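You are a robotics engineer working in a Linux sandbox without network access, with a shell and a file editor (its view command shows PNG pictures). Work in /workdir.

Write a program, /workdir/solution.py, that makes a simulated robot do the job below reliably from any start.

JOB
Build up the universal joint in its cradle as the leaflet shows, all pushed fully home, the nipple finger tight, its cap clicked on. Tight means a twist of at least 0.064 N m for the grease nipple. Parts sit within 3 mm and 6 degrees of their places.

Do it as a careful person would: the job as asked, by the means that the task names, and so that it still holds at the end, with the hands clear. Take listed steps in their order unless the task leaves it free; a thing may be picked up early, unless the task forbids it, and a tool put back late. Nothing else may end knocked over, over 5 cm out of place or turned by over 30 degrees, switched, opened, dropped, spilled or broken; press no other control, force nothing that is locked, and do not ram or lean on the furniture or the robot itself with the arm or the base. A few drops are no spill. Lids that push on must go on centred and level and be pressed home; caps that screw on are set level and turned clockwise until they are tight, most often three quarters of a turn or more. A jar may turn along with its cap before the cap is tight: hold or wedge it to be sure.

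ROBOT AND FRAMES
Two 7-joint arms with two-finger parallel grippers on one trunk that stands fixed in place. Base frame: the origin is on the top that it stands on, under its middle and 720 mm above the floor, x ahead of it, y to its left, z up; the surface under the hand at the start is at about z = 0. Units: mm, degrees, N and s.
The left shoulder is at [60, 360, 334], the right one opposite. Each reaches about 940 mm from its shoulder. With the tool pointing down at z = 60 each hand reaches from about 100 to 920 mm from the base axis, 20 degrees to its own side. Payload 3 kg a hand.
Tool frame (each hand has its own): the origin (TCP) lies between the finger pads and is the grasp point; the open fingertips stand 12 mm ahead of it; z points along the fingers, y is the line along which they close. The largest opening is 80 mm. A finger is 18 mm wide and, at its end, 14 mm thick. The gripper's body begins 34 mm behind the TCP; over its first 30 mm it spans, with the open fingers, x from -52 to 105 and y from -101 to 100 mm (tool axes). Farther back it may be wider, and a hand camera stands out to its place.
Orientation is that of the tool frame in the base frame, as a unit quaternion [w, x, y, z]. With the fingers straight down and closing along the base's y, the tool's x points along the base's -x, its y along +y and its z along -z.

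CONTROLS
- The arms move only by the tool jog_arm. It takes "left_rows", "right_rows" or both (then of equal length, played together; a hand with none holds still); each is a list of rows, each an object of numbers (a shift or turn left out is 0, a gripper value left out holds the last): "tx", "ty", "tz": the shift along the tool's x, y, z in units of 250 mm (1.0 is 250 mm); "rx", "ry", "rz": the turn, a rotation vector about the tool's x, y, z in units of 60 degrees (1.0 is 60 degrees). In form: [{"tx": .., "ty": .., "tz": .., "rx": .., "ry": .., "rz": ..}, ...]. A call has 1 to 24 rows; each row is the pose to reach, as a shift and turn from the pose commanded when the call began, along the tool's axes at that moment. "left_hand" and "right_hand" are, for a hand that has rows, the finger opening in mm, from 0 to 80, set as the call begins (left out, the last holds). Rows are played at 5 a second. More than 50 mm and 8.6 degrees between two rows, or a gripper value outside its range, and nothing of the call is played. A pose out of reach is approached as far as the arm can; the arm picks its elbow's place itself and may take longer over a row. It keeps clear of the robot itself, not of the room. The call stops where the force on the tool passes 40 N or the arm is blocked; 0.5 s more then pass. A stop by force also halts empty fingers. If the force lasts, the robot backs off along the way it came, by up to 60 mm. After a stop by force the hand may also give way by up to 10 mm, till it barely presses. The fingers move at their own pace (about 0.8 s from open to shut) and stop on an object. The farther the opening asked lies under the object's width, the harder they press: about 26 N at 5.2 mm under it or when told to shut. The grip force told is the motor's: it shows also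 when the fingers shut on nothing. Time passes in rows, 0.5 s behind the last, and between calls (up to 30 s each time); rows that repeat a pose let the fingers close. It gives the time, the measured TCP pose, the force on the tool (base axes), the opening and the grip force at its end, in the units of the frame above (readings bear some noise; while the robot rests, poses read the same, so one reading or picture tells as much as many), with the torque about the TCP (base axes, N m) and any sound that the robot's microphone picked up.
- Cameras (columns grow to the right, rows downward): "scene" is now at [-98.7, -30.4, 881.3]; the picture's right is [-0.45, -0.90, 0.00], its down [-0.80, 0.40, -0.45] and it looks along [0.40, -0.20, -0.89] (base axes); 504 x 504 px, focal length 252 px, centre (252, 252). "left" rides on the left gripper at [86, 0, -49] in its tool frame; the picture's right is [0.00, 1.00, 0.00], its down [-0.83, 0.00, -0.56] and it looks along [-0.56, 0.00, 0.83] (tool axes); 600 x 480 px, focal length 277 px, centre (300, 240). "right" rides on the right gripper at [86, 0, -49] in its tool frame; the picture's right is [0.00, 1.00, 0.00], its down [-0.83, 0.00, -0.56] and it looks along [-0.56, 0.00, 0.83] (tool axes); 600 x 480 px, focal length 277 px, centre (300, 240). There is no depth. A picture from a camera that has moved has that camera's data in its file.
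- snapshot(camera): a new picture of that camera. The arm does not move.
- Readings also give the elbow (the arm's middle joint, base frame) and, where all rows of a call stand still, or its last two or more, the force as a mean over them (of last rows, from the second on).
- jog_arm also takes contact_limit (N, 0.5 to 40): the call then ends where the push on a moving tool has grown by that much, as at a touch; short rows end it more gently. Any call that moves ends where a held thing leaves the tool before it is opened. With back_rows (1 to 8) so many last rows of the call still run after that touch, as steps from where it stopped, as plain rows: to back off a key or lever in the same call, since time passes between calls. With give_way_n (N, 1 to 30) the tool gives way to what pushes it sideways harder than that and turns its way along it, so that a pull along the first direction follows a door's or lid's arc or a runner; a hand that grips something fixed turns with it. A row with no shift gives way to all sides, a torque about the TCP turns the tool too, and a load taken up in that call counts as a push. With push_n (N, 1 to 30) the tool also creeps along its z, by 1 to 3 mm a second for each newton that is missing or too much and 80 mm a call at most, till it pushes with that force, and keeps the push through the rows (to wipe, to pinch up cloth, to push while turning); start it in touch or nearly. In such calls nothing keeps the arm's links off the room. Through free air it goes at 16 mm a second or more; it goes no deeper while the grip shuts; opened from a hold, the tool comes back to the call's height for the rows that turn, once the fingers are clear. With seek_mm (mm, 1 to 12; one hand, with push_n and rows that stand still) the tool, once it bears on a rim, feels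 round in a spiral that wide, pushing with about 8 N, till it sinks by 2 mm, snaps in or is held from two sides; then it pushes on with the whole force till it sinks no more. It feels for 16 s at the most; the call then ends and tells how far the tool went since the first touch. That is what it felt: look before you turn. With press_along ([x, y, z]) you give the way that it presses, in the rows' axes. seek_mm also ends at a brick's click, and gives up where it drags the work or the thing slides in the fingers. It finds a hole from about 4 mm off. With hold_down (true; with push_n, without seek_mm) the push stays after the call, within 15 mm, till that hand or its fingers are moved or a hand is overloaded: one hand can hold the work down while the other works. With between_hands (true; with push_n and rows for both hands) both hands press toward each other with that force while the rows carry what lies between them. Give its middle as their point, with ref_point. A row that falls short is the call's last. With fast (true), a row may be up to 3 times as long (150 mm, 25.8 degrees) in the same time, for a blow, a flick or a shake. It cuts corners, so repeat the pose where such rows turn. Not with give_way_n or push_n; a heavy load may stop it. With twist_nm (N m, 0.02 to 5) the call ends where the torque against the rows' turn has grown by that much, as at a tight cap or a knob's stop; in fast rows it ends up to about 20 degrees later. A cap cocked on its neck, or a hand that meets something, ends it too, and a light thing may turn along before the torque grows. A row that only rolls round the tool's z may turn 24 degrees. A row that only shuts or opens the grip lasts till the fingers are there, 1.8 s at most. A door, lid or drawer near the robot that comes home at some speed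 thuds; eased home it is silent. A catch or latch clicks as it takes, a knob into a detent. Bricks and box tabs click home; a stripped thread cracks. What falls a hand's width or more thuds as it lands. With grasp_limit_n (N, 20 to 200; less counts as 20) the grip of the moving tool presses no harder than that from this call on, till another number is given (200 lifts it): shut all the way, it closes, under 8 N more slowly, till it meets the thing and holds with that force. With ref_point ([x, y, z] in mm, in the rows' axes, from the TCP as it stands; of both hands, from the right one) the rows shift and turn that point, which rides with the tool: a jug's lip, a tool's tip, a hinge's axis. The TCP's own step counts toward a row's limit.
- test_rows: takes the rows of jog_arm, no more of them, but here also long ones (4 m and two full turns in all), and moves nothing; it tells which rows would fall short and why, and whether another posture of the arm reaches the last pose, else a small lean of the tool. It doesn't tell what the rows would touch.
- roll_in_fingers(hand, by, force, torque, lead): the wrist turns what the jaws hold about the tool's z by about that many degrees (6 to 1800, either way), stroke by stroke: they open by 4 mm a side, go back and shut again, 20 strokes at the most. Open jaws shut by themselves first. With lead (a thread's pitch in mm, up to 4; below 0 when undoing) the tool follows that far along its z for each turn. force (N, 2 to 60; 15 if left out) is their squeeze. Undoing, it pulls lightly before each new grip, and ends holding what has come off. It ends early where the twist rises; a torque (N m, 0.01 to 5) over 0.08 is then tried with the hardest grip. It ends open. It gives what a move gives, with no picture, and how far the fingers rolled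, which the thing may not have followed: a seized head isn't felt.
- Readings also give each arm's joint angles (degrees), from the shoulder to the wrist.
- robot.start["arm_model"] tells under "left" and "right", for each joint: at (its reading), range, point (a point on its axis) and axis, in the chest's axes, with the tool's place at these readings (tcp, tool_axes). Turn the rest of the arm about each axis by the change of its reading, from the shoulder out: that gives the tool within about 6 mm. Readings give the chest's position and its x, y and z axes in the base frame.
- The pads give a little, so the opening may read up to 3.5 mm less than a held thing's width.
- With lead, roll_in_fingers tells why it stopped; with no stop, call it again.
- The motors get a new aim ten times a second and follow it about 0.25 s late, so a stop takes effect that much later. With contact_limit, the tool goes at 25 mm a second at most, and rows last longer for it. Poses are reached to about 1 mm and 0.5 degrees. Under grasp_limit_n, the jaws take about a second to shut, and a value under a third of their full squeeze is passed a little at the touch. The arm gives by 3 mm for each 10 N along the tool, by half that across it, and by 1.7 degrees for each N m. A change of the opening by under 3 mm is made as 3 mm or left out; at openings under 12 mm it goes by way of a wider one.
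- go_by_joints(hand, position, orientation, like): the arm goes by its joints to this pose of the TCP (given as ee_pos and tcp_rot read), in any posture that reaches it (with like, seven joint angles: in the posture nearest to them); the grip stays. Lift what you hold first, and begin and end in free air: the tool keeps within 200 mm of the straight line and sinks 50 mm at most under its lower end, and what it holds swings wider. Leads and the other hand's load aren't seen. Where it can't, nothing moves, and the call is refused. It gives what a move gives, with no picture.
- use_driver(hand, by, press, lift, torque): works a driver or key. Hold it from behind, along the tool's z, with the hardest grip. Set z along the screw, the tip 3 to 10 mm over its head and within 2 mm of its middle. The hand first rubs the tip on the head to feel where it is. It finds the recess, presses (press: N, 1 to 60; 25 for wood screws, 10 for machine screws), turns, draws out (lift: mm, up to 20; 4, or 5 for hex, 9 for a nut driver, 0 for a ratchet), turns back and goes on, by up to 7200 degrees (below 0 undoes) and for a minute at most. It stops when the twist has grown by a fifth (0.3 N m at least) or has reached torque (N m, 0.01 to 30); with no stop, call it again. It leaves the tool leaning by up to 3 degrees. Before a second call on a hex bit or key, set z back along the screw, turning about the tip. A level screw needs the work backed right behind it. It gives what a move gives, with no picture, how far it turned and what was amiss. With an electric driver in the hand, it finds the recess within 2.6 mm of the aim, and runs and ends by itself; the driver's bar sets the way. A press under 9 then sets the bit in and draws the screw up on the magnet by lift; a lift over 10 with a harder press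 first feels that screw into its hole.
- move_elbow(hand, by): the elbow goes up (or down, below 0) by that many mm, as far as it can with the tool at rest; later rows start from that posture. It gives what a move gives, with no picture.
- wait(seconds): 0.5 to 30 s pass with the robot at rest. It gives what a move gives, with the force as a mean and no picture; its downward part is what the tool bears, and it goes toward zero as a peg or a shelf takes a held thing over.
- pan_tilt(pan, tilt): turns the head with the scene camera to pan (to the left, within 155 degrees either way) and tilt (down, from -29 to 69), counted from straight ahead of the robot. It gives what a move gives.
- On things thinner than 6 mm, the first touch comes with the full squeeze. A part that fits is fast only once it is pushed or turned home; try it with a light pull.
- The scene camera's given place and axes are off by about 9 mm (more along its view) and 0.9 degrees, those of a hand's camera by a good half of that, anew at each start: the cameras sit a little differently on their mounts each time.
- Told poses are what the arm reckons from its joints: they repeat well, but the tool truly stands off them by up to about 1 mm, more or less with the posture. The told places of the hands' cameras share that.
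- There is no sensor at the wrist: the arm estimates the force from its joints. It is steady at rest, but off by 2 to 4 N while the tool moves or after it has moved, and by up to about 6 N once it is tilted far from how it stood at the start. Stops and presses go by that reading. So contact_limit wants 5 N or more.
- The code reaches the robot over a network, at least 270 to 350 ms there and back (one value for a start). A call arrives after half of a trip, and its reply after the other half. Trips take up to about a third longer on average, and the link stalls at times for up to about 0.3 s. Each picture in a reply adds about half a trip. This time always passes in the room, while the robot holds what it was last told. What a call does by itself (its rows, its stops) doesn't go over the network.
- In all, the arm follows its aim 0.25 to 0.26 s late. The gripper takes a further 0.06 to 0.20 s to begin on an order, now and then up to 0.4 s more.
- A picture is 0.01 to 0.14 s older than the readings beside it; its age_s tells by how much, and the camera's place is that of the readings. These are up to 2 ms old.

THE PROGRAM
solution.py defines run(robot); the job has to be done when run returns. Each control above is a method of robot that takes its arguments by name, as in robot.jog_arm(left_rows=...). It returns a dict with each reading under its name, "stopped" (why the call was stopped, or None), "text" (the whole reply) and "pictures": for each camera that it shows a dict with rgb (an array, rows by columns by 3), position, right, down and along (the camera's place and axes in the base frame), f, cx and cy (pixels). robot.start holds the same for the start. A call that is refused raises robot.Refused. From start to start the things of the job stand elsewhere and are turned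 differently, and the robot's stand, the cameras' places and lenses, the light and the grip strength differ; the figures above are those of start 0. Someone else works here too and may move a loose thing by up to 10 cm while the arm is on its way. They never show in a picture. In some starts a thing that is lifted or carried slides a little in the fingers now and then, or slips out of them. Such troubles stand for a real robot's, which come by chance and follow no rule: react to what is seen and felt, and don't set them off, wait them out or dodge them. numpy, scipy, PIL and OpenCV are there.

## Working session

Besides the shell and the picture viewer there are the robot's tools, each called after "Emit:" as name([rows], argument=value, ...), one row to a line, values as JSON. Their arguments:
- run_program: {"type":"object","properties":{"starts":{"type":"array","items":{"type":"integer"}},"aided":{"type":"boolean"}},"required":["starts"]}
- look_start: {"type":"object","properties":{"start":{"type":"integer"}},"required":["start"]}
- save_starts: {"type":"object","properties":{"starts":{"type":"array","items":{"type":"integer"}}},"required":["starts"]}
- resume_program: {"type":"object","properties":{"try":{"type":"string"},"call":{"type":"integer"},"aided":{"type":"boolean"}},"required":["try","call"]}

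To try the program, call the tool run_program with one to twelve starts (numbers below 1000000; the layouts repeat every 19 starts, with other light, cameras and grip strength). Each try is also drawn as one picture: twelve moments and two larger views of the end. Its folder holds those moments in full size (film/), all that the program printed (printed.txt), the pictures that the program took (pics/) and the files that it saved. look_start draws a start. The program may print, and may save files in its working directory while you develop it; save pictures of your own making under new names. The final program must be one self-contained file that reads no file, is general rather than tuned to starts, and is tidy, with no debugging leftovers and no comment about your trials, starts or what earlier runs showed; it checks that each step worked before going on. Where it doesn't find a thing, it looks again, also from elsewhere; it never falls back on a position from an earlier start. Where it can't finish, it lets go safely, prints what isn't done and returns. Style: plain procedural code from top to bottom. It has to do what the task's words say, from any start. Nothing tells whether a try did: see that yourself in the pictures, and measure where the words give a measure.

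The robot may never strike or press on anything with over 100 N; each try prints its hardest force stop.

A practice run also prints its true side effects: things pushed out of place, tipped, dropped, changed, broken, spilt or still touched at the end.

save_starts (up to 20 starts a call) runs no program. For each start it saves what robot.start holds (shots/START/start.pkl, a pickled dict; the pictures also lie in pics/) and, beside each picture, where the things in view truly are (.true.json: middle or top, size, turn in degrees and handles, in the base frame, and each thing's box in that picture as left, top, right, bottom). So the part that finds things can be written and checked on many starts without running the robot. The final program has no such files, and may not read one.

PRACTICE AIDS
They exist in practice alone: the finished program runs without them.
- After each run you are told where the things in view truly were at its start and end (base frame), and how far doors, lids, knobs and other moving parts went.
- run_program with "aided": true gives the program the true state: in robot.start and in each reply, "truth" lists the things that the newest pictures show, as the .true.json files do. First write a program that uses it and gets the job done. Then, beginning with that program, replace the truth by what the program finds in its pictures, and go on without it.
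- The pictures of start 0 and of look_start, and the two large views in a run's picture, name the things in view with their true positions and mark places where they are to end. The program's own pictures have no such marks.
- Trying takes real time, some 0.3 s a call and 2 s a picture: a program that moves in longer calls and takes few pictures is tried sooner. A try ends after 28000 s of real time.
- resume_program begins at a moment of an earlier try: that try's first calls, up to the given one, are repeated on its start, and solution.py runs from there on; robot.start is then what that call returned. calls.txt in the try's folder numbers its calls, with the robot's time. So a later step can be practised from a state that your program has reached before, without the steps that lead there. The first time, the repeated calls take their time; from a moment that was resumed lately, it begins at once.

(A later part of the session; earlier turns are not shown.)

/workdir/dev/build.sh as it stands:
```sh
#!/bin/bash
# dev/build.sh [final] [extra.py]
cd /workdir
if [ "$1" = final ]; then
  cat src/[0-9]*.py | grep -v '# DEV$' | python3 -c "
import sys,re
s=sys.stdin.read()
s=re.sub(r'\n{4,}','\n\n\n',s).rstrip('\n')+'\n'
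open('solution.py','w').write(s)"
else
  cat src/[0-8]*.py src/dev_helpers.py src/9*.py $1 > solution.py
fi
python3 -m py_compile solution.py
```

```bash
cd /workdir; cat src/80_steps* src/90_run* src/dev_helpers.py; cat dev/t_poke.py dev/x_drop.py dev/x_rand.py dev/x_run_rand.py
```

```text
# ---------------------------------------------------------------- the steps

def withdraw(robot, hand, opening=None):
    """Backs the tool out along its fingers, first opening them if asked."""
    here = aimed_pose(hand)
    waiting = [] if opening is None else [(here, 1)] * 4
    move(robot, hand, *waiting, (backed(here, 22), 8), (backed(here, 60), 20), opening=opening)


def come_down(robot, hand, goal, opening, tolerance, short=0):
    """Lines the tool up over a goal and lowers it there. Tells whether it got there, or stopped only this far short."""
    above = backed(goal, min(30, length(goal[0] - aimed_pose(hand)[0])))
    free = move(robot, hand, (above, 5), (backed(goal, 6), 5), (goal, 2), opening=opening, contact_limit=8)
    there = settle(robot, hand, tolerance) if free else length(tool_pose(hand)[0] - goal[0]) < short
    if not there:
        withdraw(robot, hand)
    return there


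def feel_along(robot, hand, start, end):
    """Moves a held part from start to end in small circles that die away, so that it finds its way on or in."""
    offsets = circle(1, 4) @ upright(unit(end[0] - start[0])).T
    shares = np.arange(1, 25) / 24
    radii = np.interp((1 - shares) * length(end[0] - start[0]), (1.5, 3), (0, 1.5))
    poses = [shifted(start, (end[0] - start[0]) * shares[k] + offsets[k % 4] * radii[k]) for k in range(24)]
    return jog(robot, hand, poses, contact_limit=12)


def tip_height(pose, opening):
    """How far the fingertips are over the ground."""
    corners = place(pose, list(itertools.product((-PAD_HALF_WIDTH, PAD_HALF_WIDTH),
                                                 (-opening / 2 - 14, opening / 2 + 14), [FINGERTIP])))
    return (corners - on_ground(corners))[:, 2].min()


def pick_up(robot, part):
    """Takes a part from where it rests or hangs, in a grip that suits its next seat."""
    kind = part["kind"]
    axis, options = plan_carry(part)
    print('   plan', axis, len(options), round(best_merit(options), 2))  # DEV
    hand, stroke = begin_best(robot, options)
    if hand is None:
        note_lost(part)
        return
    grip = compose(inverse(pose_of(part)), stroke[1])
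    opening, _, width = openings(kind, grip)
    if stroke_gaps(stroke, [opening], obstacles([part]))[0] <= 0:
        opening = width_in(kind, grip) + 6
    stroke = [compose(inverse(pose_of(part)), pose) for pose in stroke]
    view = take_view(robot, hand)
    if not (check_seat(view, part) if part["on"] == "cross" else measure_resting(view, part)):
        note_lost(part)
        return
    _, grasp, free, away = (compose(pose_of(part), pose) for pose in stroke)
    low = tip_height(grasp, opening) < 1.8 and not over_cross(grasp[0])
    if not come_down(robot, hand, shifted(grasp, Z * 3 * low), opening, 0.9 if is_pinch(grip) else 1.4, 2):
        note_lost(part)
        return
    if low:
        move(robot, hand, (shifted(grasp, -Z * 4), 0.6), contact_limit=6)
        note_pose(part, "kit", shifted(pose_of(part), -Z * tip_height(tool_pose(hand), opening)))
    if abs(set_fingers(robot, hand, width * squashes(kind, grip)) - width + 0.7) > 2.7:
        withdraw(robot, hand, opening)
        note_lost(part)
        return
    note_pose(part, hand, pose_of(part))
    part.update(pose=(part["pose"][0] * [1, 0, 1], part["pose"][1]), seat=axis, home=False)
    part["taken at"] = part["pose"][0]
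    move(robot, hand, (free, 7), (away, 20))


def tool_for(part, pose):
    """The tool pose, turned as little as can be, that gives a held part the middle and the axis of a pose."""
    tool = aimed_pose(part["on"])[1]
    tool = swing(tool @ part["pose"][1][:, 2], pose[1][:, 2]) @ tool
    return pose[0] - tool @ part["pose"][0], tool


def seating_pose(part, distance):
    return tool_for(part, seat(part["seat"], distance))


def slide_on(robot, part):
    """Moves a held part in along its seat. Rings, and cups that would not go on, feel their way over the end.

    The camera cannot tell how far from it a ring is, so one that would not go on is tried farther and nearer.
    """
    hand, kind = part["on"], part["kind"]
    if kind in RINGS:
        sight = unit(part["pose"][0] - STATE["mount"][hand][0])
        axis = part["pose"][1][:, 2]
        part = {**part, "pose": shifted(part["pose"], (sight - axis * (sight @ axis)) * (0, 2, -2)[part["misses"] % 3])}
    start, end = (seating_pose(part, distance) for distance in (CLEAR[kind], TAKEN_TO[kind]))
    if kind in RINGS or kind == "cup" and part["misses"]:
        near, over = (seating_pose(part, JOURNAL_END + HALF[kind] + by) for by in (0.5, -10))
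        if not (move(robot, hand, (start, 2), (near, 2), contact_limit=8) and feel_along(robot, hand, near, over)):
            return
        start = over
    move(robot, hand, (start, 2), (end, max(0.9, length(end[0] - start[0]) / 20)), contact_limit=16 if kind == "cap" else 8)


def put_back(robot, part):
    """Sets a held part down, in a holder if it can. It may tip or roll then, so it counts as lost."""
    hand, kind, grip = part["on"], part["kind"], inverse(part["pose"])
    stroke = begin_best(robot, place_options(hand, part, None, grip))[1]
    if stroke is None:
        return
    rest = compose(shifted(stroke[1], -Z * 3), part["pose"])
    if not is_pinch(grip) and not squashes(kind, grip):
        measure_held(take_view(robot, hand), part)
    end = tool_for(part, rest)
    if come_down(robot, hand, shifted(end, Z * 14), None, 1.2) and part["on"] == hand:
        feel_along(robot, hand, aimed_pose(hand), end)
        note_lost(part)
        withdraw(robot, hand, openings(kind, grip)[1])


def holds_well(view, part, cover=()):
    """Measures a held part. Tells whether it is still gripped well enough to be fitted."""
    seen = measure_held(view, part, cover)
    return not is_pinch(inverse(part["pose"])) or seen and length(part["pose"][0] - part["taken at"]) < 4


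def put_on(robot, part):
    """Takes a held part to its seat, slides or presses it on and lets go."""
    hand, kind, grip = part["on"], part["kind"], inverse(part["pose"])
    for axis in [part["seat"]] + seats_for(part)[1:]:
        if axis is None or begin_best(robot, place_options(hand, part, axis, grip))[0] or part["on"] != hand:
            break
    part["seat"] = axis
    if axis is None or part["on"] != hand:
        return
    view = take_view(robot, hand)
    if not holds_well(view, part):
        part["seat"] = None
        return
    if not measure_cross(view):
        find_cross_again(robot, [hand])
        return
    if not come_down(robot, hand, seating_pose(part, CLEAR[kind]), None, 1.2) or part["on"] != hand:
        return
    view = take_view(robot, hand)
    measure_cross(view)
    well_held = holds_well(view, part, moved(cross_model() + CROSS_BODY, STATE["cross"]))
    STATE["heard"] = ""
    start = seating_pose(part, CLEAR[kind])
    if well_held:
        slide_on(robot, part)
    distance = distance_out(pose_of(part), axis)
    print('   taken to', distance.round(2), STATE["heard"])  # DEV
    if part["on"] == hand and distance > ENGAGED[kind]:
        move(robot, hand, (start, 4))
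        withdraw(robot, hand)
        part["misses"] += 1
        if part["misses"] % 3 == 0 or not well_held:
            part["seat"] = None
        return
    if part["on"] == hand:
        note_pose(part, "cross", seat(axis, distance))
        part["fast"] = "snap" in STATE["heard"]
    withdraw(robot, hand, openings(kind, grip)[1])
    if part["on"] == "cross":
        check_seat(take_view(robot, hand), part)


def at_goal(part):
    return part["on"] == "cross" and np.array_equal(part["seat"], part["goal"])


def check_seat(view, part, span=5):
    """Measures how far out a part sits, and notes whether it is home. Tells whether it was seen."""
    kind = part["kind"]
    measure_cross(view)
    expected = distance_out(pose_of(part), part["seat"])
    seen = measure_seated(view, part, max(expected - span, HOME[kind] - 1.5), max(expected, HOME[kind]) + span)
    part["home"] = (seen and distance_out(pose_of(part), part["seat"]) < HOME[kind] + 1.3
                    and at_goal(part) and (part["fast"] or not part["seat"][2]))
    if not seen:
        note_lost(part)
    return seen


def line_up_push(robot, kind, axis, outer, inner, opening, without):
    """Brings the fingers down in front of a seat. Gives the hand and its pose in the frame of the seat."""
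    strokes = [stroke for push in pushes_for(kind) for stroke in seat_strokes(axis, push, outer, inner)]
    hand, stroke = begin_best(robot, [option for hand in HANDS for option in ranked(hand, strokes, [opening], without)])
    if hand is not None:
        push = compose(inverse(seat(axis, outer)), stroke[1])
        if not measure_cross(take_view(robot, hand)):
            find_cross_again(robot, HANDS)
        elif come_down(robot, hand, compose(seat(axis, outer), push), opening, 1.2):
            return hand, push
    return None, None


def push_home(robot, part):
    """Pushes a part that hangs on its seat as far as it goes."""
    kind, axis = part["kind"], part["seat"]
    outer = max(distance_out(pose_of(part), axis) + 6, 0 if axis[2] else JOURNAL_END - 4)
    hand, push = line_up_push(robot, kind, axis, outer, HOME[kind], PUSH_OPENING[kind], [part])
    if hand is None:
        return
    near, end = (compose(seat(axis, HOME[kind] + by), push) for by in (2, -7 if kind == "cap" else -2.3))
    move(robot, hand, (near, 2), (end, 0.8), contact_limit=18 if kind == "cap" else 8)
    distance = distance_out(compose(tool_pose(hand), inverse(push)), axis)
    print('   pushed to', distance.round(2), reading(hand, "wrist_force"))  # DEV
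    note_pose(part, "cross", seat(axis, distance))
    part["fast"] = True
    clear = compose(seat(axis, distance + 4), push)
    move(robot, hand, (clear, 3), (backed(clear, 22), 8), (backed(clear, 60), 20))
    check_seat(take_view(robot, hand), part)


def slide_kit(robot, axis, by):
    """Slides the kit away from the end of a journal, with open fingers that bear on the two journals across it."""
    touch = JOURNAL_RADIUS - HALF["seal"]
    for _ in range(3):
        hand, push = line_up_push(robot, "seal", axis, touch + 6, touch + 1, 76, [])
        if hand is not None:
            distance = touch + 6
            for _ in range(3):
                missing = distance + by + 2 - touch
                if missing > 2:
                    ahead = shifted(aimed_pose(hand), -STATE["cross"][1] @ axis * missing)
                    move(robot, hand, (ahead, 3), contact_limit=32)
                    distance = distance_out(compose(tool_pose(hand), inverse(push)), axis)
            clear = compose(seat(axis, distance + 6), push)
            move(robot, hand, (clear, 3), (backed(clear, 60), 15))
            for name in ("kit", "cross"):
                STATE[name] = compose(STATE[name], (axis * (distance + 2 - touch), np.eye(3)))
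            find_cross_again(robot, HANDS)
            return


def make_room(robot):
    """Slides the kit by less than 5 cm if it stands so near the base of an arm that a journal is hard to reach."""
    centre, axes = STATE["cross"]
    facing = min(JOURNALS, key=lambda axis: axes[0] @ axis)
    part = STATE["parts"][0]
    if all(best_merit(place_options(hand, part, facing, grip)) < 0.5 for hand in HANDS for grip in grips_for("seal")):
        slide_kit(robot, facing, 36)
        slide_kit(robot, max(JOURNALS, key=lambda axis: centre[1] * axes[1] @ axis), 28)


def screw_in(robot, part):
    """Turns the nipple, which stands in its hole, until it is finger tight."""
    distance, opening = distance_out(pose_of(part), Z), WIDTH["nipple"] + 13
    strokes = seat_strokes(Z, grips_for("nipple")[0], distance + 15, distance)
    strokes = [stroke[:3] + [spun(stroke[2], angle) for angle in (-50, 0, 50, 0)] + stroke[3:] for stroke in strokes]
    hand, stroke = begin_best(robot, [option for hand in HANDS
                                      for option in ranked(hand, strokes, [opening], [part])])
    if hand is None:
        return
    grip = compose(inverse(seat(Z, distance)), stroke[2])
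    if not (check_seat(take_view(robot, hand), part)
            and come_down(robot, hand, compose(pose_of(part), grip), opening, 0.8)):
        return
    take_view(robot, hand)  # DEV
    for _ in range(4):
        reply = robot.roll_in_fingers(hand=hand, by=720, force=15, torque=0.1, lead=1.5)
        note_reply(hand, reply)
        debug('roll', hand, reply)  # DEV
        if reply["stopped"]:
            break
    part["fast"] = "torque asked" in str(reply["stopped"])
    note_pose(part, "cross", seat(Z, distance_out(compose(tool_pose(hand), inverse(grip)), Z)))
    withdraw(robot, hand)
    check_seat(take_view(robot, hand), part)


def install(robot, part):
    """Brings a part home on its seat from wherever it is. Tells whether that worked."""
    STATE["tried"] = []
    for _ in range(20):
        if _ >= ROUNDS[0] or STATE["readings"]["t"] > ROUNDS[1]: return False  # DEV
        print('STEP', part["kind"], part["goal"], part["seat"], part["on"], STATE["readings"]["t"], 'calls', CALLS[0])  # DEV
        if part["on"] is None:
            if not search_part(robot, part):
                return dev_skip(robot, part)  # DEV
                return False
        elif part["on"] in HANDS:
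            (put_back if part["seat"] is None else put_on)(robot, part)
        elif not at_goal(part):
            pick_up(robot, part)
        elif part["kind"] == "nipple":
            screw_in(robot, part)
        else:
            push_home(robot, part)
        if part["home"]:
            return True
    return False


def inspect(robot):
    """Looks at the whole cross, and measures the outermost part on each journal."""
    outermost = {tuple(part["seat"]): part for part in parts_on("cross") if not part["seat"][2]}
    for view in look_from_above(robot, HANDS, [(STATE["cross"][0], 190)]):
        for part in outermost.values():
            check_seat(view, part, 25)


def finish(robot, parts):
    """Works on these parts until a look at the cross shows that they are all home. Gives one that is not, or None."""
    for _ in range(4):
        for part in parts:
            if not part["home"] and not install(robot, part):
                return part
        inspect(robot)
        if all(part["home"] for part in parts):
            break
    return next((part for part in parts if not part["home"]), None)


def take_stock(start):
    STATE.update(readings=start, aim={}, heard="", tried=[], parts=list_parts())
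    STATE["mount"] = {"scene": (np.zeros(3), np.eye(3)), "left": NOMINAL_MOUNT, "right": NOMINAL_MOUNT}
    STATE["shoulder"], STATE["told offset"] = {}, {}
    for hand in HANDS:
        STATE["shoulder"][hand] = np.add(start["chest position"], start["arm_model"][hand]["point"][0])
        told_tool = compose(told_camera(start["pictures"][hand]), inverse(NOMINAL_MOUNT))
        STATE["told offset"][hand] = told_tool[0] - reading(hand, "ee_pos")


def build_joint(robot):
    """Does the steps of the leaflet in their order. Gives what could not be done, or None."""
    overviews = find_kit(robot)
    if not overviews:
        return "the kit was not found, so nothing is fitted"
    measure_kit(overviews)
    score, (centre, _) = max((found for view in overviews for found in spot(view, "cap", 70)), key=lambda found: found[0])
    print('cap', score, centre)  # DEV
    if score > 0.65:
        note_pose(STATE["parts"][-1], "kit", (centre, np.eye(3)))
    make_room(robot)
    due = []
    for kind in HOME:
        parts = [part for part in STATE["parts"] if part["kind"] == kind]
        for part, axis in zip(share_out(parts), JOURNALS) if len(parts) > 1 else [(parts[0], Z)]:
            part["goal"] = axis
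            due.append(part)
        if kind == "cap":
            note_lost(parts[0])  # It stands loose, so it is looked for anew.
        due = dev_filter(due)  # DEV
        failed = finish(robot, due)
        if failed:
            return f"a {failed['kind']} could not be fitted, and the steps after it are left undone"
    return None


def run(robot):
    robot = Counted(robot); to_log()  # DEV
    take_stock(robot.start)
    undone = build_joint(robot)
    for part in parts_on(*HANDS):
        put_back(robot, part)
    for hand in HANDS:
        park(robot, hand)
    print(f"Not finished: {undone}." if undone else "The universal joint is built up.")
    print('END', STATE["readings"]["t"], 'calls', CALLS[0])  # DEV
import pickle, time, builtins  # DEV
LOG=[None]  # DEV
def to_log():  # DEV
    LOG[0]=open('log.txt','a',buffering=1)  # DEV
def print(*a,**k):  # DEV
    if LOG[0]: builtins.print(*a,**k,file=LOG[0])  # DEV
    if not LOG[0] or str(a[0]).startswith(('The ','Not ','END','LOST','TEST')): builtins.print(*a,**k)  # DEV
STD=('stopped','text','t','chest position','chest axes','head pan, tilt','truth','pictures','taken','stops so far')  # DEV
VERBOSE=[1]  # DEV
def debug(tag,hand,r,aim=None,joints=None):  # DEV
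    ex={k:v for k,v in r.items() if k not in STD and not k.startswith('left_') and not k.startswith('right_') and 'joints allow' not in k and not k.startswith('stopped in')}  # DEV
    e='' if aim is None else (tool_pose(hand)[0]-aim[0]).round(1).tolist()+[round(float(length(turn_vector(tool_pose(hand)[1]@aim[1].T))),1)]  # DEV
    if VERBOSE[0] or ex or r['stopped']:  # DEV
        print('  ',tag,hand[0],r['t'],r[hand+'_ee_pos'],'e',e,'F',r[hand+'_wrist_force'],'op',r[hand+'_opening'],r[hand+'_grip_force'],'J',[round(v) for v in r[hand+'_joint angles']],'' if joints is None else int(abs(np.array(r[hand+'_joint angles'])-joints).max()),ex or '',(r['stopped'] or '')[:70])  # DEV
def snap(robot,h,name):  # DEV
    r=robot.snapshot(camera=h)  # DEV
    pickle.dump((r['pictures'][h],{k:v for k,v in STATE['readings'].items() if k!='pictures'},r.get('truth')),open(name+'.pkl','wb'))  # DEV
    return r  # DEV
def near(r,p,d=30):  # DEV
    return [(t['name'],t['centre'],t['yaw'],t['tilt']) for t in r.get('truth') or [] if np.linalg.norm(np.array(t['centre'])-p)<d]  # DEV
KEPT=[0]  # DEV
def keep(view):  # DEV
    KEPT[0]+=1; view['n']=KEPT[0]  # DEV
    v={k:x for k,x in view.items()}; v['image']=np.clip(view['image']+.5,0,255).astype(np.uint8)  # DEV
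    st={k:x for k,x in STATE.items() if k!='readings'}; st['readings']={k:x for k,x in STATE['readings'].items() if k not in ('pictures','truth')}  # DEV
    pickle.dump((v,st),open(f'v{KEPT[0]:03d}.pkl','wb'))  # DEV
def shown(view,tubes,cover=()):  # DEV
    P=outline(view,tubes,cover)[0]  # DEV
    if view.get('n') and len(P):  # DEV
        with open('marks.pkl','ab') as f: pickle.dump((view['n'],project(view,P)),f)  # DEV
CALLS=[0]  # DEV
class Counted:  # DEV
    def __init__(s,r): s.r=r; s.start=r.start; s.Refused=r.Refused  # DEV
    def __getattr__(s,n):  # DEV
        def f(**k):  # DEV
            CALLS[0]+=1; return getattr(s.r,n)(**k)  # DEV
        return f  # DEV
def dev_filter(due): return due  # DEV
def dev_skip(robot, part):  # DEV
    print('LOST', part["kind"], part["goal"], STATE["readings"]["t"])  # DEV
    for t in robot.snapshot(camera='scene').get('truth') or []:  # DEV
        if part["kind"].split()[-1] in t['name']: print('      ', t['name'], t['centre'], t.get('yaw'), t.get('tilt'))  # DEV
    part.update(home=True, on=None)  # DEV
    return True  # DEV
ROUNDS=[20, 4000]  # DEV
# t_poke.py dx dy kind: near the cradle and the base: plan now (g = ordinary, r = rescue), poke possible (p), nothing (X)
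exec(open('/workdir/dev/dv.py').read())
dx,dy=map(float,sys.argv[1:3]); kind='dust ring'
load('/workdir/runs/026_start19/v025.pkl'); LOG[0]=open('/dev/null','w'); STATE['tried']=[]
for h in HANDS: STATE['readings'][h+'_joint angles']=PARKED[h].tolist()
STATE['kit']=STATE['cross']=(np.array([280.+dx,-186.2+dy,94.2]),np.eye(3)); STATE['parts']=list_parts()
part=[p for p in STATE['parts'] if p['kind']==kind][0]; part['goal']=JOURNALS[1]
def pokes(part):
    centre,axes=pose_of(part); things=sorted(obstacles([part]), key=lambda thing: length(thing[0] - centre))[:40]; out=[]
    tools=[about(Z,yaw)@DOWN@about(Y,pitch)@about(X,roll) for yaw in range(0,360,15) for pitch in range(-70,71,10) for roll in (-30,-15,0,15,30)]
    rim=place((centre,axes),circle(16,12)+Z*2.5*np.sign(axes[2,2]))
    for opening in (0,80):
        corners=np.array(list(itertools.product((-PAD_HALF_WIDTH,0,PAD_HALF_WIDTH),np.outer((-1,1),(opening/2,opening/2+14)).ravel(),[FINGERTIP])))
        poses=[]
        for R in tools:
            c=corners@R.T; low=c[c[:,2]<c[:,2].min()+.5]; back=-R[:,2]*[1,1,0]
            for tip in low[[0,-1]]:
                poses.append((rim[(rim@(back-tip*[1,1,0]/200)).argmax()]-tip,R))
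        gaps=np.concatenate([grasp_gaps(poses[k:k+500],[opening],things)[0] for k in range(0,len(poses),500)])
        good=[p for p,g in zip(poses,gaps) if g>0]; good=good[::len(good)//150+1]
        n=0
        for p in good:
            if any(ranked(h,[[backed(p,60),p]],[opening],[part],8) for h in HANDS): n+=1
            if n>2: break
        out.append((int((gaps>0).sum()),n))
    return out
for r,tilt,h in ((54,10,6),(46,0,8.5)):
    for a in range(0,360,30):
        d=about(Z,a)@X; pose=(place(STATE['kit'],d*r+Z*(BOARD_TOP+h)),upright(turn(np.cross(Z,d)*tilt)@Z)); note_pose(part,'kit',pose)
        t=time.time(); axis,options=plan_carry(part); t1=time.time()
        builtins.print((dx,dy),r,a,len(options),round(best_merit(options),2),'' if options else pokes(part),round(t1-t),round(time.time()-t1),flush=True)
for x,y in ((-60,-40),(-60,-60),(-80,-40),(-80,-60),(-100,-80),(-100,-160),(-100,-140),(-140,-100),(-140,-160),(-140,-220),(-160,-140)):
    note_pose(part,'kit',resting_poses(kind,on_ground(place(STATE['kit'],[x,y,0])),[0],90)[0]); t=time.time(); axis,options=plan_carry(part); t1=time.time()
    builtins.print((dx,dy),(x,y),len(options),round(best_merit(options),2),'' if options else pokes(part),round(t1-t),round(time.time()-t1),flush=True)

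def drop(robot, part, x, y, height, roll=0, pitch=0, yaw=None):
    """takes the part and lets it fall, its middle this high over the board, tool rolled/pitched"""
    pick_up(robot, part)
    hand = part["on"]
    if hand not in HANDS: print('TEST no pick'); return
    centre = place(STATE["kit"], (x, y, BOARD_TOP + height))
    strokes = []
    for a in range(0, 360, 30) if yaw is None else [yaw]:
        R = about(Z, a) @ DOWN @ about(X, roll) @ about(Y, pitch)
        end = (centre - R @ part["pose"][0], R); strokes.append([shifted(end, Z * 40), end])
    stroke = begin_best(robot, ranked(hand, strokes, [45], [part]))[1]
    if stroke and part["on"] == hand: move(robot, hand, (stroke[1], 8))
    if part["on"] == hand:
        note_lost(part)
        set_fingers(robot, hand, 60); withdraw(robot, hand)
    robot.wait(seconds=2)
    print('TEST dropped', part["kind"], centre.round(), [(t['centre'], t.get('yaw'), t.get('tilt')) for t in robot.snapshot(camera='scene').get('truth') or [] if part["kind"].split()[-1] in t['name'] and t['centre'][2] < 60 and not any(length(np.array(t['centre'])-pose_of(p)[0])<6 for p in parts_on('kit') if p["kind"]==part["kind"])])

def prepare(robot):
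    take_stock(robot.start)
    overviews = find_kit(robot); measure_kit(overviews)
    score, (centre, _) = max((found for view in overviews for found in spot(view, "cap", 70)), key=lambda found: found[0])
    note_pose(STATE["parts"][-1], "kit", (centre, np.eye(3)))
    make_room(robot)

def trial(robot, k, goal, *a, **kw):
    part = STATE["parts"][k]; part["goal"] = goal; t = STATE["readings"]["t"]
    if a: drop(robot, part, *a, **kw)
    ok = install(robot, part)
    print('TEST', part["kind"], ok and part["on"], round(STATE["readings"]["t"] - t))

def maybe_drop(robot, hand, where):
    held = parts_on(hand)
    if held and held[0].get("drop") == where:
        part = held[0]; part["drop"] = None; at = pose_of(part)[0]
        robot.jog_arm(**{hand + "_rows": [{}] * 6, hand + "_hand": 60.0})
        set_fingers(robot, hand, 0)
        known = [pose_of(p)[0] for p in parts_on("kit", "cross")]
        found = [(np.subtract(t['centre'], STATE["kit"][0]).round().tolist(), t.get('yaw'), t.get('tilt')) for t in robot.snapshot(camera='scene').get('truth') or []
                 if part["kind"].split()[-1] in t['name'] and all(length(np.array(t['centre']) - k) > 8 for k in known)]
        print('TEST drop', part["kind"], where, (at - STATE["kit"][0]).round(), '->', found)
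        return True

plain_travel, plain_slide_on = travel, slide_on
def travel(robot, hand, joints):
    if maybe_drop(robot, hand, "lift"): return False
    if any(p.get("drop") == "mid" for p in parts_on(hand)):
        route = [reading(hand, "joint angles")] + (find_route(hand, reading(hand, "joint angles"), joints, 0) or [joints])
        k = RNG[0].integers(len(route) - 1)
        for q in route[1:k + 1] + [route[k] + (route[k + 1] - route[k]) * RNG[0].uniform(0.3, 0.9)]: go_by_joints(robot, hand, q)
        if maybe_drop(robot, hand, "mid"): return False
    ok = plain_travel(robot, hand, joints)
    return not maybe_drop(robot, hand, "pre") and ok

def slide_on(robot, part):
    if not maybe_drop(robot, part["on"], "seat"): plain_slide_on(robot, part)

RNG = [None]
def random_drops(robot, kinds, count=2):
    RNG[0] = np.random.default_rng(int(np.asarray(robot.start["pictures"]["scene"]["rgb"]).sum()))
    take_stock(robot.start)
    overviews = find_kit(robot); measure_kit(overviews)
    score, (centre, _) = max((found for view in overviews for found in spot(view, "cap", 70)), key=lambda found: found[0])
    note_pose(STATE["parts"][-1], "kit", (centre, np.eye(3)))
    make_room(robot)
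    chosen = sorted(RNG[0].permutation(4)[:count])
    for kind in kinds:
        parts = [part for part in STATE["parts"] if part["kind"] == kind]
        pairs = list(zip(share_out(parts), JOURNALS)) if len(parts) > 1 else [(parts[0], Z)]
        for part, axis in [pairs[k] for k in chosen] if len(parts) > 1 else pairs:
            part["goal"] = axis; part["drop"] = RNG[0].choice(["lift", "mid", "mid", "pre", "seat"]); t = STATE["readings"]["t"]
            ok = install(robot, part)
            print('TEST', kind, axis, ok and part["on"], round(STATE["readings"]["t"] - t), 'calls', CALLS[0])
            for p in parts_on(*HANDS): put_back(robot, p)
            if kind == "nipple" and not (ok and part["on"]): return

def run(robot):
    robot = Counted(robot); to_log(); ROUNDS[:] = [14, 2600]
    random_drops(robot, list(HOME), 2)
    for hand in HANDS: park(robot, hand)
    print('END', STATE["readings"]["t"])
```

```bash
cd /workdir; cat dev/t_loose.py; dev/build.sh; (time python3 dev/t_loose.py ring,seal,nipple,cap pos > /tmp/pos.txt 2>&1) 2>&1 | grep real & (time python3 dev/t_loose.py ring,seal,nipple,cap neg 3 > /tmp/neg.txt 2>&1) 2>&1 | grep real; wait; wc -l /tmp/pos.txt /tmp/neg.txt; cut -c1-200 /tmp/pos.txt | head -80
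```

```text
# t_loose.py kind [pos|neg] : measure_loose on the saved close looks
exec(open('/workdir/dev/dv.py').read())
import builtins,io,contextlib
kinds=sys.argv[1].split(','); which=sys.argv[2] if len(sys.argv)>2 else 'pos'; every=int(sys.argv[3]) if len(sys.argv)>3 else 1
ims=[]
E=[e for e in pickle.load(open('/workdir/dev/ex.pkl','rb')) if e[1].split()[-1] in kinds]
def shown(*a,**k): pass
cnt=0
for run,kind,guess,ns,_,truth in E:
    vs=[load(f'{run}/v{n:03d}.pkl') for n in ns]
    known=[pose_of(p)[0] for p in parts_on('kit','cross')]
    tr=[t for t in truth if kind.split()[-1] in t[0] and 'washer' not in t[0] and all(length(np.array(t[1])-k)>8 for k in known) and length((np.array(t[1])-guess)[:2])<25]
    if bool(tr)!=(which=='pos'): continue
    cnt+=1
    if cnt%every: continue
    t=time.time()
    with contextlib.redirect_stdout(io.StringIO()) as o: q,pose=measure_loose(vs,kind,np.array(guess))
    s=''
    if tr:
        ax=about(Z,tr[0][2])@about(X,tr[0][3])@Z; a=angle_between(ax,pose[1][:,2])
        s=f'err {length(pose[0]-tr[0][1]):.1f} ang {min(a,180-a):.0f}{"" if a<90 else " rev"} tilt {tr[0][3]}'
    builtins.print(run[-13:].split('/')[-1],kind,ns,f'q {q:.2f}',s,f'{time.time()-t:.1f}s',o.getvalue().strip().split('\n')[-1].split(']',3)[-1], o.getvalue().strip().split('\n')[-1].split('[')[1])
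    v=vs[len(vs)//2]; ims.append(draw(v,outline(v,moved(PART_TUBES[kind],pose))[0],size=200,text=f'{run[-11:].replace("_start",":")} {ns[0]} {q:.2f}'))
if ims: sheet(ims,7)
real	3m53.825s
Still running in the background as job /tmp/bash_jobs.1000/bf2f17c36304 (pid 11018).
```

```bash
cat /tmp/pos.txt | cut -c1-170; echo; wc -l /tmp/neg.txt; awk '{for(i=1;i<=NF;i++) if($i=="q") print $(i+1), $0}' /tmp/neg.txt | sort -rn | head -20 | cut -c1-170
```

```text
25 /tmp/neg.txt
0.90 035_start30 seal [68, 69, 70] q 0.90  11.5s  [0.73 0.9  0.83] [0.97 0.96 1.  ] 0.9, 0.89, 0.57] 
0.86 031_start19 seal [12, 13] q 0.86  6.5s  [0.71 0.81] [0.96 0.98] 0.86, 0.85, 0.65] 
0.82 035_start25 seal [136, 137, 138] q 0.82  11.1s  [0.66 0.93 0.76] [0.88 0.76 0.86] 0.82, 0.82, 0.72] 
0.82 035_start19 dust ring [73, 74, 75] q 0.82  11.2s  [0.71 0.79 0.81] [0.86 0.88 0.58] 0.82, 0.8, 0.41] 
0.82 033_start30 nipple [68, 69] q 0.82  5.6s  [0.83 0.91] [0.71 0.85] 0.82, 0.65, 0.62] 
0.81 035_start19 dust ring [88, 89, 90] q 0.81  11.6s  [0.68 0.8  0.78] [0.86 0.85 0.92] 0.81, 0.8, 0.6] 
0.79 033_start22 nipple [64, 65] q 0.79  5.5s  [0.86 0.69] [0.7 0.9] 0.79, 0.79, 0.64] 
0.78 033_start20 cap [88, 89] q 0.78  2.8s  [0.65 0.8 ] [0.87 0.82] 0.78, 0.78, 0.71] 
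0.76 033_start20 seal [17, 18] q 0.76  8.0s  [0.63 0.75] [0.79 0.89] 0.76, 0.55, 0.6] 
0.63 035_start20 seal [67, 68, 69] q 0.63  10.9s  [0.71 0.56 0.6 ] [0.52 0.66 0.64] 0.55, 0.34, 0.63] 
0.49 035_start19 seal [147, 148, 149] q 0.49  12.4s  [0.75 0.7  0.49] [0.33 0.35 0.06] 0.49, 0.46, 0.3] 
0.47 035_start25 dust ring [11, 12, 13] q 0.47  11.9s  [0.51 0.5  0.46] [0.47 0.39 0.45] 0.42, 0.45, 0.47] 
0.42 035_start25 seal [95, 96, 97] q 0.42  10.6s  [0.55 0.41 0.91] [0.05 0.22 0.23] 0.42, 0.28, 0.3] 
0.39 035_start19 dust ring [60, 61, 62] q 0.39  11.9s  [0.31 0.33 0.23] [0.51 0.38 0.5 ] 0.39, 0.36, 0.38] 
0.34 033_start30 dust ring [22, 23] q 0.34  7.1s  [0.74 0.41] [0.19 0.02] 0.32, 0.3, 0.34] 
0.34 031_start19 seal [30, 31] q 0.34  7.1s  [0.37 0.57] [0.   0.39] 0.34, 0.3, 0.32] 
0.32 026_start19 seal [101, 102] q 0.32  6.8s  [0.59 0.7 ] [0. 0.] 0.32, 0.24, 0.25] 
0.31 026_start19 seal [59, 60] q 0.31  6.6s  [0.57 0.67] [0. 0.] 0.31, 0.24, 0.25] 
0.27 035_start25 seal [110, 111, 112] q 0.27  10.8s  [0.87 0.33 0.4 ] [0. 0. 0.] 0.27, 0.24, 0.19] 
0.26 035_start25 seal [86, 87, 88] q 0.26  10.7s  [0.58 0.54 0.45] [-0. -0. -0.] 0.19, 0.26, 0.2] 
```

```bash
cat /tmp/pos.txt | cut -c1-170; cd /workdir; cat dev/t_ex.py
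```

```text
026_start19 dust ring [12, 13] q 0.90 err 1.1 ang 0 tilt 0 6.9s  [0.86 0.84] [0.93 0.97] 0.89, 0.9, 0.89] 
026_start19 seal [23, 24] q 0.88 err 0.7 ang 6 tilt 0 7.3s  [0.79 0.81] [0.95 0.97] 0.88, 0.88, 0.85] 
026_start19 seal [37, 38] q 0.83 err 1.8 ang 7 tilt 0 7.1s  [0.73 0.72] [0.89 0.98] 0.81, 0.83, 0.76] 
026_start19 seal [51, 52] q 0.86 err 1.1 ang 7 tilt 0 7.3s  [0.78 0.76] [0.93 0.97] 0.86, 0.86, 0.83] 
026_start19 seal [65, 66] q 0.84 err 1.0 ang 8 tilt 0 8.7s  [0.73 0.81] [0.87 0.97] 0.84, 0.84, 0.83] 
026_start19 seal [79, 80] q 0.91 err 1.5 ang 0 tilt 0 9.1s  [0.8  0.86] [0.98 0.99] 0.9, 0.91, 0.89] 
026_start19 seal [93, 94] q 0.87 err 1.9 ang 0 tilt 0 7.9s  [0.78 0.8 ] [0.95 0.97] 0.86, 0.87, 0.87] 
026_start19 seal [107, 108] q 0.81 err 1.0 ang 7 tilt 0 8.8s  [0.7  0.73] [0.87 0.96] 0.81, 0.81, 0.81] 
029_start19 seal [3, 4] q 0.86 err 1.9 ang 5 tilt 0 8.1s  [0.77 0.72] [0.99 0.97] 0.86, 0.81, 0.82] 
029_start19 seal [7, 8] q 0.87 err 1.2 ang 0 tilt 0 8.2s  [0.81 0.73] [0.94 0.99] 0.86, 0.87, 0.78] 
032_start19 seal [6, 7] q 0.92 err 1.8 ang 6 tilt 0 8.2s  [0.96 0.79] [0.96 0.95] 0.91, 0.92, 0.9] 
033_start19 dust ring [12, 13] q 0.88 err 0.4 ang 0 rev tilt 180 7.2s  [0.75 0.89] [0.92 0.96] 0.88, 0.87, 0.88] 
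033_start19 seal [25, 26] q 0.86 err 1.1 ang 1 rev tilt 90 7.6s  [0.83 0.69] [0.98 0.94] 0.86, 0.86, 0.62] 
033_start19 nipple [39, 40] q 0.80 err 1.0 ang 0 tilt 0 5.6s  [0.73 0.81] [0.76 0.91] 0.8, 0.7, 0.64] 
033_start20 dust ring [12, 13] q 0.83 err 0.9 ang 1 tilt 90 7.6s  [0.78 0.91] [0.77 0.84] 0.83, 0.82, 0.58] 
033_start20 seal [23, 24] q 0.72 err 2.0 ang 17 tilt 12 7.6s  [0.56 0.68] [0.79 0.85] 0.72, 0.72, 0.7] 
033_start20 nipple [73, 74] q 0.76 err 0.3 ang 2 rev tilt 90 5.6s  [0.72 0.75] [0.74 0.83] 0.76, 0.76, 0.76] 
033_start22 dust ring [12, 13] q 0.84 err 0.8 ang 1 rev tilt 90 7.5s  [0.79 0.81] [0.89 0.89] 0.84, 0.83, 0.58] 
033_start22 seal [23, 24] q 0.82 err 0.4 ang 1 rev tilt 90 7.3s  [0.65 0.8 ] [0.94 0.92] 0.82, 0.82, 0.58] 
033_start22 nipple [60, 61] q 0.83 err 0.9 ang 2 rev tilt 90 6.1s  [0.87 0.77] [0.86 0.82] 0.83, 0.83, 0.71] 
033_start30 dust ring [18, 19] q 0.88 err 0.4 ang 0 rev tilt 180 7.4s  [0.92 0.82] [0.84 0.93] 0.87, 0.88, 0.86] 
035_start19 dust ring [11, 12, 13] q 0.87 err 1.5 ang 34 tilt 19 12.8s  [0.89 0.77 0.8 ] [0.96 0.91 0.93] 0.87, 0.87, 0.8] 
035_start19 dust ring [14, 15, 16] q 0.87 err 1.5 ang 34 tilt 19 12.1s  [0.89 0.76 0.82] [0.97 0.88 0.91] 0.87, 0.87, 0.82] 
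035_start19 dust ring [32, 33, 34] q 0.82 err 1.7 ang 0 tilt 90 11.0s  [0.77 0.83 0.84] [0.86 0.69 0.82] 0.82, 0.81, 0.49] 
035_start19 seal [95, 96, 97] q 0.84 err 1.3 ang 7 tilt 106 10.8s  [0.78 0.8  0.76] [0.93 0.91 0.79] 0.84, 0.83, 0.84] 
035_start19 seal [104, 105, 106] q 0.86 err 0.9 ang 0 rev tilt 90 11.1s  [0.83 0.97 0.8 ] [0.9  0.85 0.71] 0.86, 0.86, 0.63] 
035_start19 seal [114, 115, 116] q 0.80 err 0.4 ang 0 tilt 90 11.0s  [0.75 0.79 0.73] [0.85 0.88 0.81] 0.8, 0.79, 0.61] 
035_start19 seal [128, 129, 130] q 0.81 err 2.2 ang 0 rev tilt 90 11.4s  [0.66 0.68 0.75] [0.93 0.9  0.95] 0.81, 0.81, 0.54] 
035_start19 seal [168, 169, 170] q 0.82 err 1.1 ang 0 rev tilt 90 11.0s  [0.63 0.74 0.69] [0.89 0.95 0.99] 0.82, 0.81, 0.48] 
035_start19 seal [173, 174, 175] q 0.82 err 1.0 ang 1 tilt 90 11.1s  [0.82 0.69 0.67] [0.92 0.91 0.8 ] 0.8, 0.82, 0.61] 
035_start20 dust ring [11, 12, 13] q 0.82 err 0.8 ang 1 rev tilt 90 11.3s  [0.81 0.8  0.74] [0.85 0.76 0.88] 0.82, 0.82, 0.44] 
035_start20 dust ring [22, 23, 24] q 0.80 err 1.1 ang 1 tilt 90 11.6s  [0.78 0.69 0.85] [0.78 0.83 0.84] 0.8, 0.8, 0.47] 
035_start20 dust ring [27, 28, 29] q 0.69 err 2.0 ang 1 tilt 90 15.0s  [0.79 0.79 0.63] [0.65 0.87 0.61] 0.69, 0.69, 0.42] 
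035_start20 dust ring [34, 35, 36] q 0.74 err 2.0 ang 1 tilt 90 13.6s  [0.72 0.83 0.82] [0.69 0.86 0.6 ] 0.73, 0.74, 0.4] 
035_start20 dust ring [37, 38, 39] q 0.67 err 1.8 ang 1 tilt 90 11.2s  [0.7  0.72 0.76] [0.61 0.82 0.59] 0.66, 0.67, 0.34] 
035_start20 seal [48, 49, 50] q 0.79 err 0.7 ang 2 rev tilt 92 11.4s  [0.8  0.85 0.69] [0.72 0.79 0.8 ] 0.79, 0.78, 0.54] 
035_start20 seal [82, 83, 84] q 0.79 err 0.6 ang 2 rev tilt 92 10.9s  [0.74 0.99 0.72] [0.71 0.76 0.82] 0.79, 0.79, 0.63] 
035_start20 seal [85, 86, 87] q 0.80 err 0.8 ang 2 tilt 92 10.3s  [0.76 0.98 0.69] [0.74 0.81 0.79] 0.79, 0.8, 0.62] 
035_start20 seal [88, 89, 90] q 0.80 err 0.6 ang 2 tilt 92 10.7s  [0.77 0.74 0.85] [0.72 0.82 0.81] 0.8, 0.76, 0.57] 
035_start20 seal [91, 92, 93] q 0.82 err 1.0 ang 2 tilt 92 10.5s  [0.8  1.   0.66] [0.72 0.81 0.87] 0.82, 0.81, 0.55] 
035_start20 seal [102, 103, 104] q 0.82 err 0.9 ang 0 rev tilt 90 10.7s  [0.71 0.78 0.64] [0.93 0.78 0.93] 0.82, 0.81, 0.5] 
035_start25 dust ring [14, 15, 16] q 0.85 err 1.3 ang 35 rev tilt 162 10.5s  [0.8  0.83 0.9 ] [0.93 0.81 0.86] 0.85, 0.85, 0.85] 
035_start25 dust ring [28, 29, 30] q 0.84 err 1.1 ang 7 rev tilt 168 11.3s  [0.79 0.81 0.8 ] [0.83 0.95 0.88] 0.84, 0.81, 0.84] 
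035_start25 dust ring [31, 32, 33] q 0.84 err 1.1 ang 5 rev tilt 168 12.0s  [0.82 0.81 0.76] [0.86 0.94 0.89] 0.83, 0.84, 0.84] 
035_start25 dust ring [39, 40, 41] q 0.84 err 1.4 ang 8 rev tilt 168 11.6s  [0.78 0.9  0.76] [0.84 0.88 0.86] 0.83, 0.84, 0.83] 
035_start25 dust ring [43, 44, 45] q 0.84 err 1.6 ang 8 rev tilt 168 11.4s  [0.78 0.78 0.92] [0.8  0.9  0.86] 0.84, 0.83, 0.84] 
035_start25 dust ring [51, 52, 53] q 0.87 err 0.6 ang 9 rev tilt 168 11.4s  [0.92 0.86 0.79] [0.93 0.86 0.88] 0.87, 0.87, 0.87] 
035_start25 seal [59, 60, 61] q 0.63 err 4.7 ang 12 rev tilt 180 11.1s  [0.49 0.75 0.34] [0.74 0.94 0.71] 0.63, 0.52, 0.48] 
035_start25 seal [62, 63, 64] q 0.85 err 0.6 ang 0 rev tilt 180 11.9s  [0.85 0.77 0.69] [0.93 0.98 0.91] 0.85, 0.84, 0.74] 
035_start25 seal [69, 70, 71] q 0.87 err 1.4 ang 0 rev tilt 180 11.3s  [0.89 0.88 0.72] [0.91 0.95 0.86] 0.87, 0.87, 0.75] 
035_start25 seal [74, 75, 76] q 0.89 err 1.2 ang 0 rev tilt 180 10.9s  [0.88 0.83 0.78] [0.92 0.94 0.94] 0.89, 0.88, 0.68] 
035_start25 seal [79, 80, 81] q 0.81 err 1.1 ang 0 tilt 90 11.4s  [0.78 0.94 0.72] [0.83 0.81 0.75] 0.81, 0.81, 0.6] 
035_start25 seal [119, 120, 121] q 0.86 err 1.7 ang 1 tilt 90 10.5s  [0.93 0.96 0.69] [0.87 0.86 0.71] 0.86, 0.86, 0.57] 
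035_start25 seal [122, 123, 124] q 0.82 err 1.4 ang 0 tilt 90 10.5s  [0.74 0.9  0.72] [0.84 0.85 0.72] 0.82, 0.8, 0.59] 
035_start25 seal [133, 134, 135] q 0.86 err 1.5 ang 0 tilt 0 10.7s  [0.79 0.88 0.75] [0.91 0.87 0.94] 0.86, 0.84, 0.74] 
035_start25 seal [141, 142, 143] q 0.85 err 1.2 ang 0 tilt 0 10.7s  [0.86 0.88 0.78] [0.92 0.86 0.85] 0.85, 0.85, 0.8] 
035_start25 seal [146, 147, 148] q 0.74 err 1.2 ang 0 rev tilt 90 10.9s  [0.73 0.71 0.56] [0.81 0.83 0.8 ] 0.74, 0.73, 0.59] 
035_start25 seal [156, 157, 158] q 0.79 err 1.4 ang 1 tilt 90 11.0s  [0.74 0.88 0.71] [0.82 0.79 0.76] 0.79, 0.79, 0.54] 
035_start25 seal [165, 166, 167] q 0.81 err 2.0 ang 0 tilt 90 11.3s  [0.68 0.94 0.74] [0.88 0.78 0.83] 0.81, 0.81, 0.59] 
035_start30 dust ring [11, 12, 13] q 0.82 err 0.7 ang 0 rev tilt 90 11.8s  [0.79 0.75 0.8 ] [0.83 0.87 0.86] 0.82, 0.82, 0.53] 
035_start30 dust ring [17, 18, 19] q 0.88 err 0.7 ang 0 rev tilt 180 11.5s  [0.86 0.78 0.83] [0.89 0.93 0.97] 0.88, 0.87, 0.86] 
035_start30 dust ring [28, 29, 30] q 0.81 err 1.2 ang 1 tilt 90 11.5s  [0.77 0.75 0.86] [0.83 0.94 0.79] 0.8, 0.81, 0.47] 
035_start30 seal [39, 40, 41] q 0.86 err 1.0 ang 1 rev tilt 90 10.7s  [0.76 0.64 0.86] [0.9  0.96 0.96] 0.85, 0.86, 0.49] 
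035_start30 seal [44, 45, 46] q 0.80 err 1.5 ang 1 rev tilt 90 11.2s  [0.72 0.85 0.77] [0.82 0.83 0.75] 0.8, 0.78, 0.55] 
035_start30 seal [54, 55, 56] q 0.78 err 0.9 ang 0 rev tilt 90 11.6s  [0.75 0.84 0.66] [0.83 0.81 0.75] 0.78, 0.71, 0.52] 
035_start30 seal [57, 58, 59] q 0.78 err 0.8 ang 1 tilt 90 10.3s  [0.75 0.74 0.69] [0.78 0.85 0.82] 0.78, 0.76, 0.59] 
035_start30 seal [73, 74, 75] q 0.81 err 2.1 ang 1 tilt 90 10.4s  [0.86 0.79 0.73] [0.8  0.84 0.83] 0.81, 0.8, 0.6] 
035_start30 nipple [131, 132, 133] q 0.89 err 1.3 ang 0 tilt 0 7.5s  [0.9  0.86 0.9 ] [0.9  0.88 0.91] 0.89, 0.57, 0.66] 
035_start30 cap [155, 156, 157] q 0.89 err 1.2 ang 0 tilt 0 3.4s  [0.82 0.91 0.83] [0.92 0.87 0.99] 0.89, 0.88, 0.74] 
# lists all close looks of the runs, with the truth
import glob,re,pickle
out=[]
for f in sorted(glob.glob('/workdir/runs/0[2-9][0-9]_start*/log.txt')):
    kind=None
    for l in open(f,errors='ignore'):
        m=re.match(r'STEP (dust ring|seal|cup|nipple|cap)',l)
        if m: kind=m.group(1)
        m=re.match(r'\s+examined \[(.*?)\] \[(.*?)\] (\S+) (.*)',l)
        if m and m.group(2):
            try: truth=eval(m.group(4))
            except Exception: truth=[]
            out.append((f[:-8],kind,[float(x) for x in m.group(1).split()],[int(x) for x in m.group(2).split(',')],m.group(3),truth))
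pickle.dump(out,open('/workdir/dev/ex.pkl','wb'))
import collections
print(len(out),collections.Counter((k,r,any(k.split()[-1] in t[0] for t in tr)) for _,k,_,_,r,tr in out))
```

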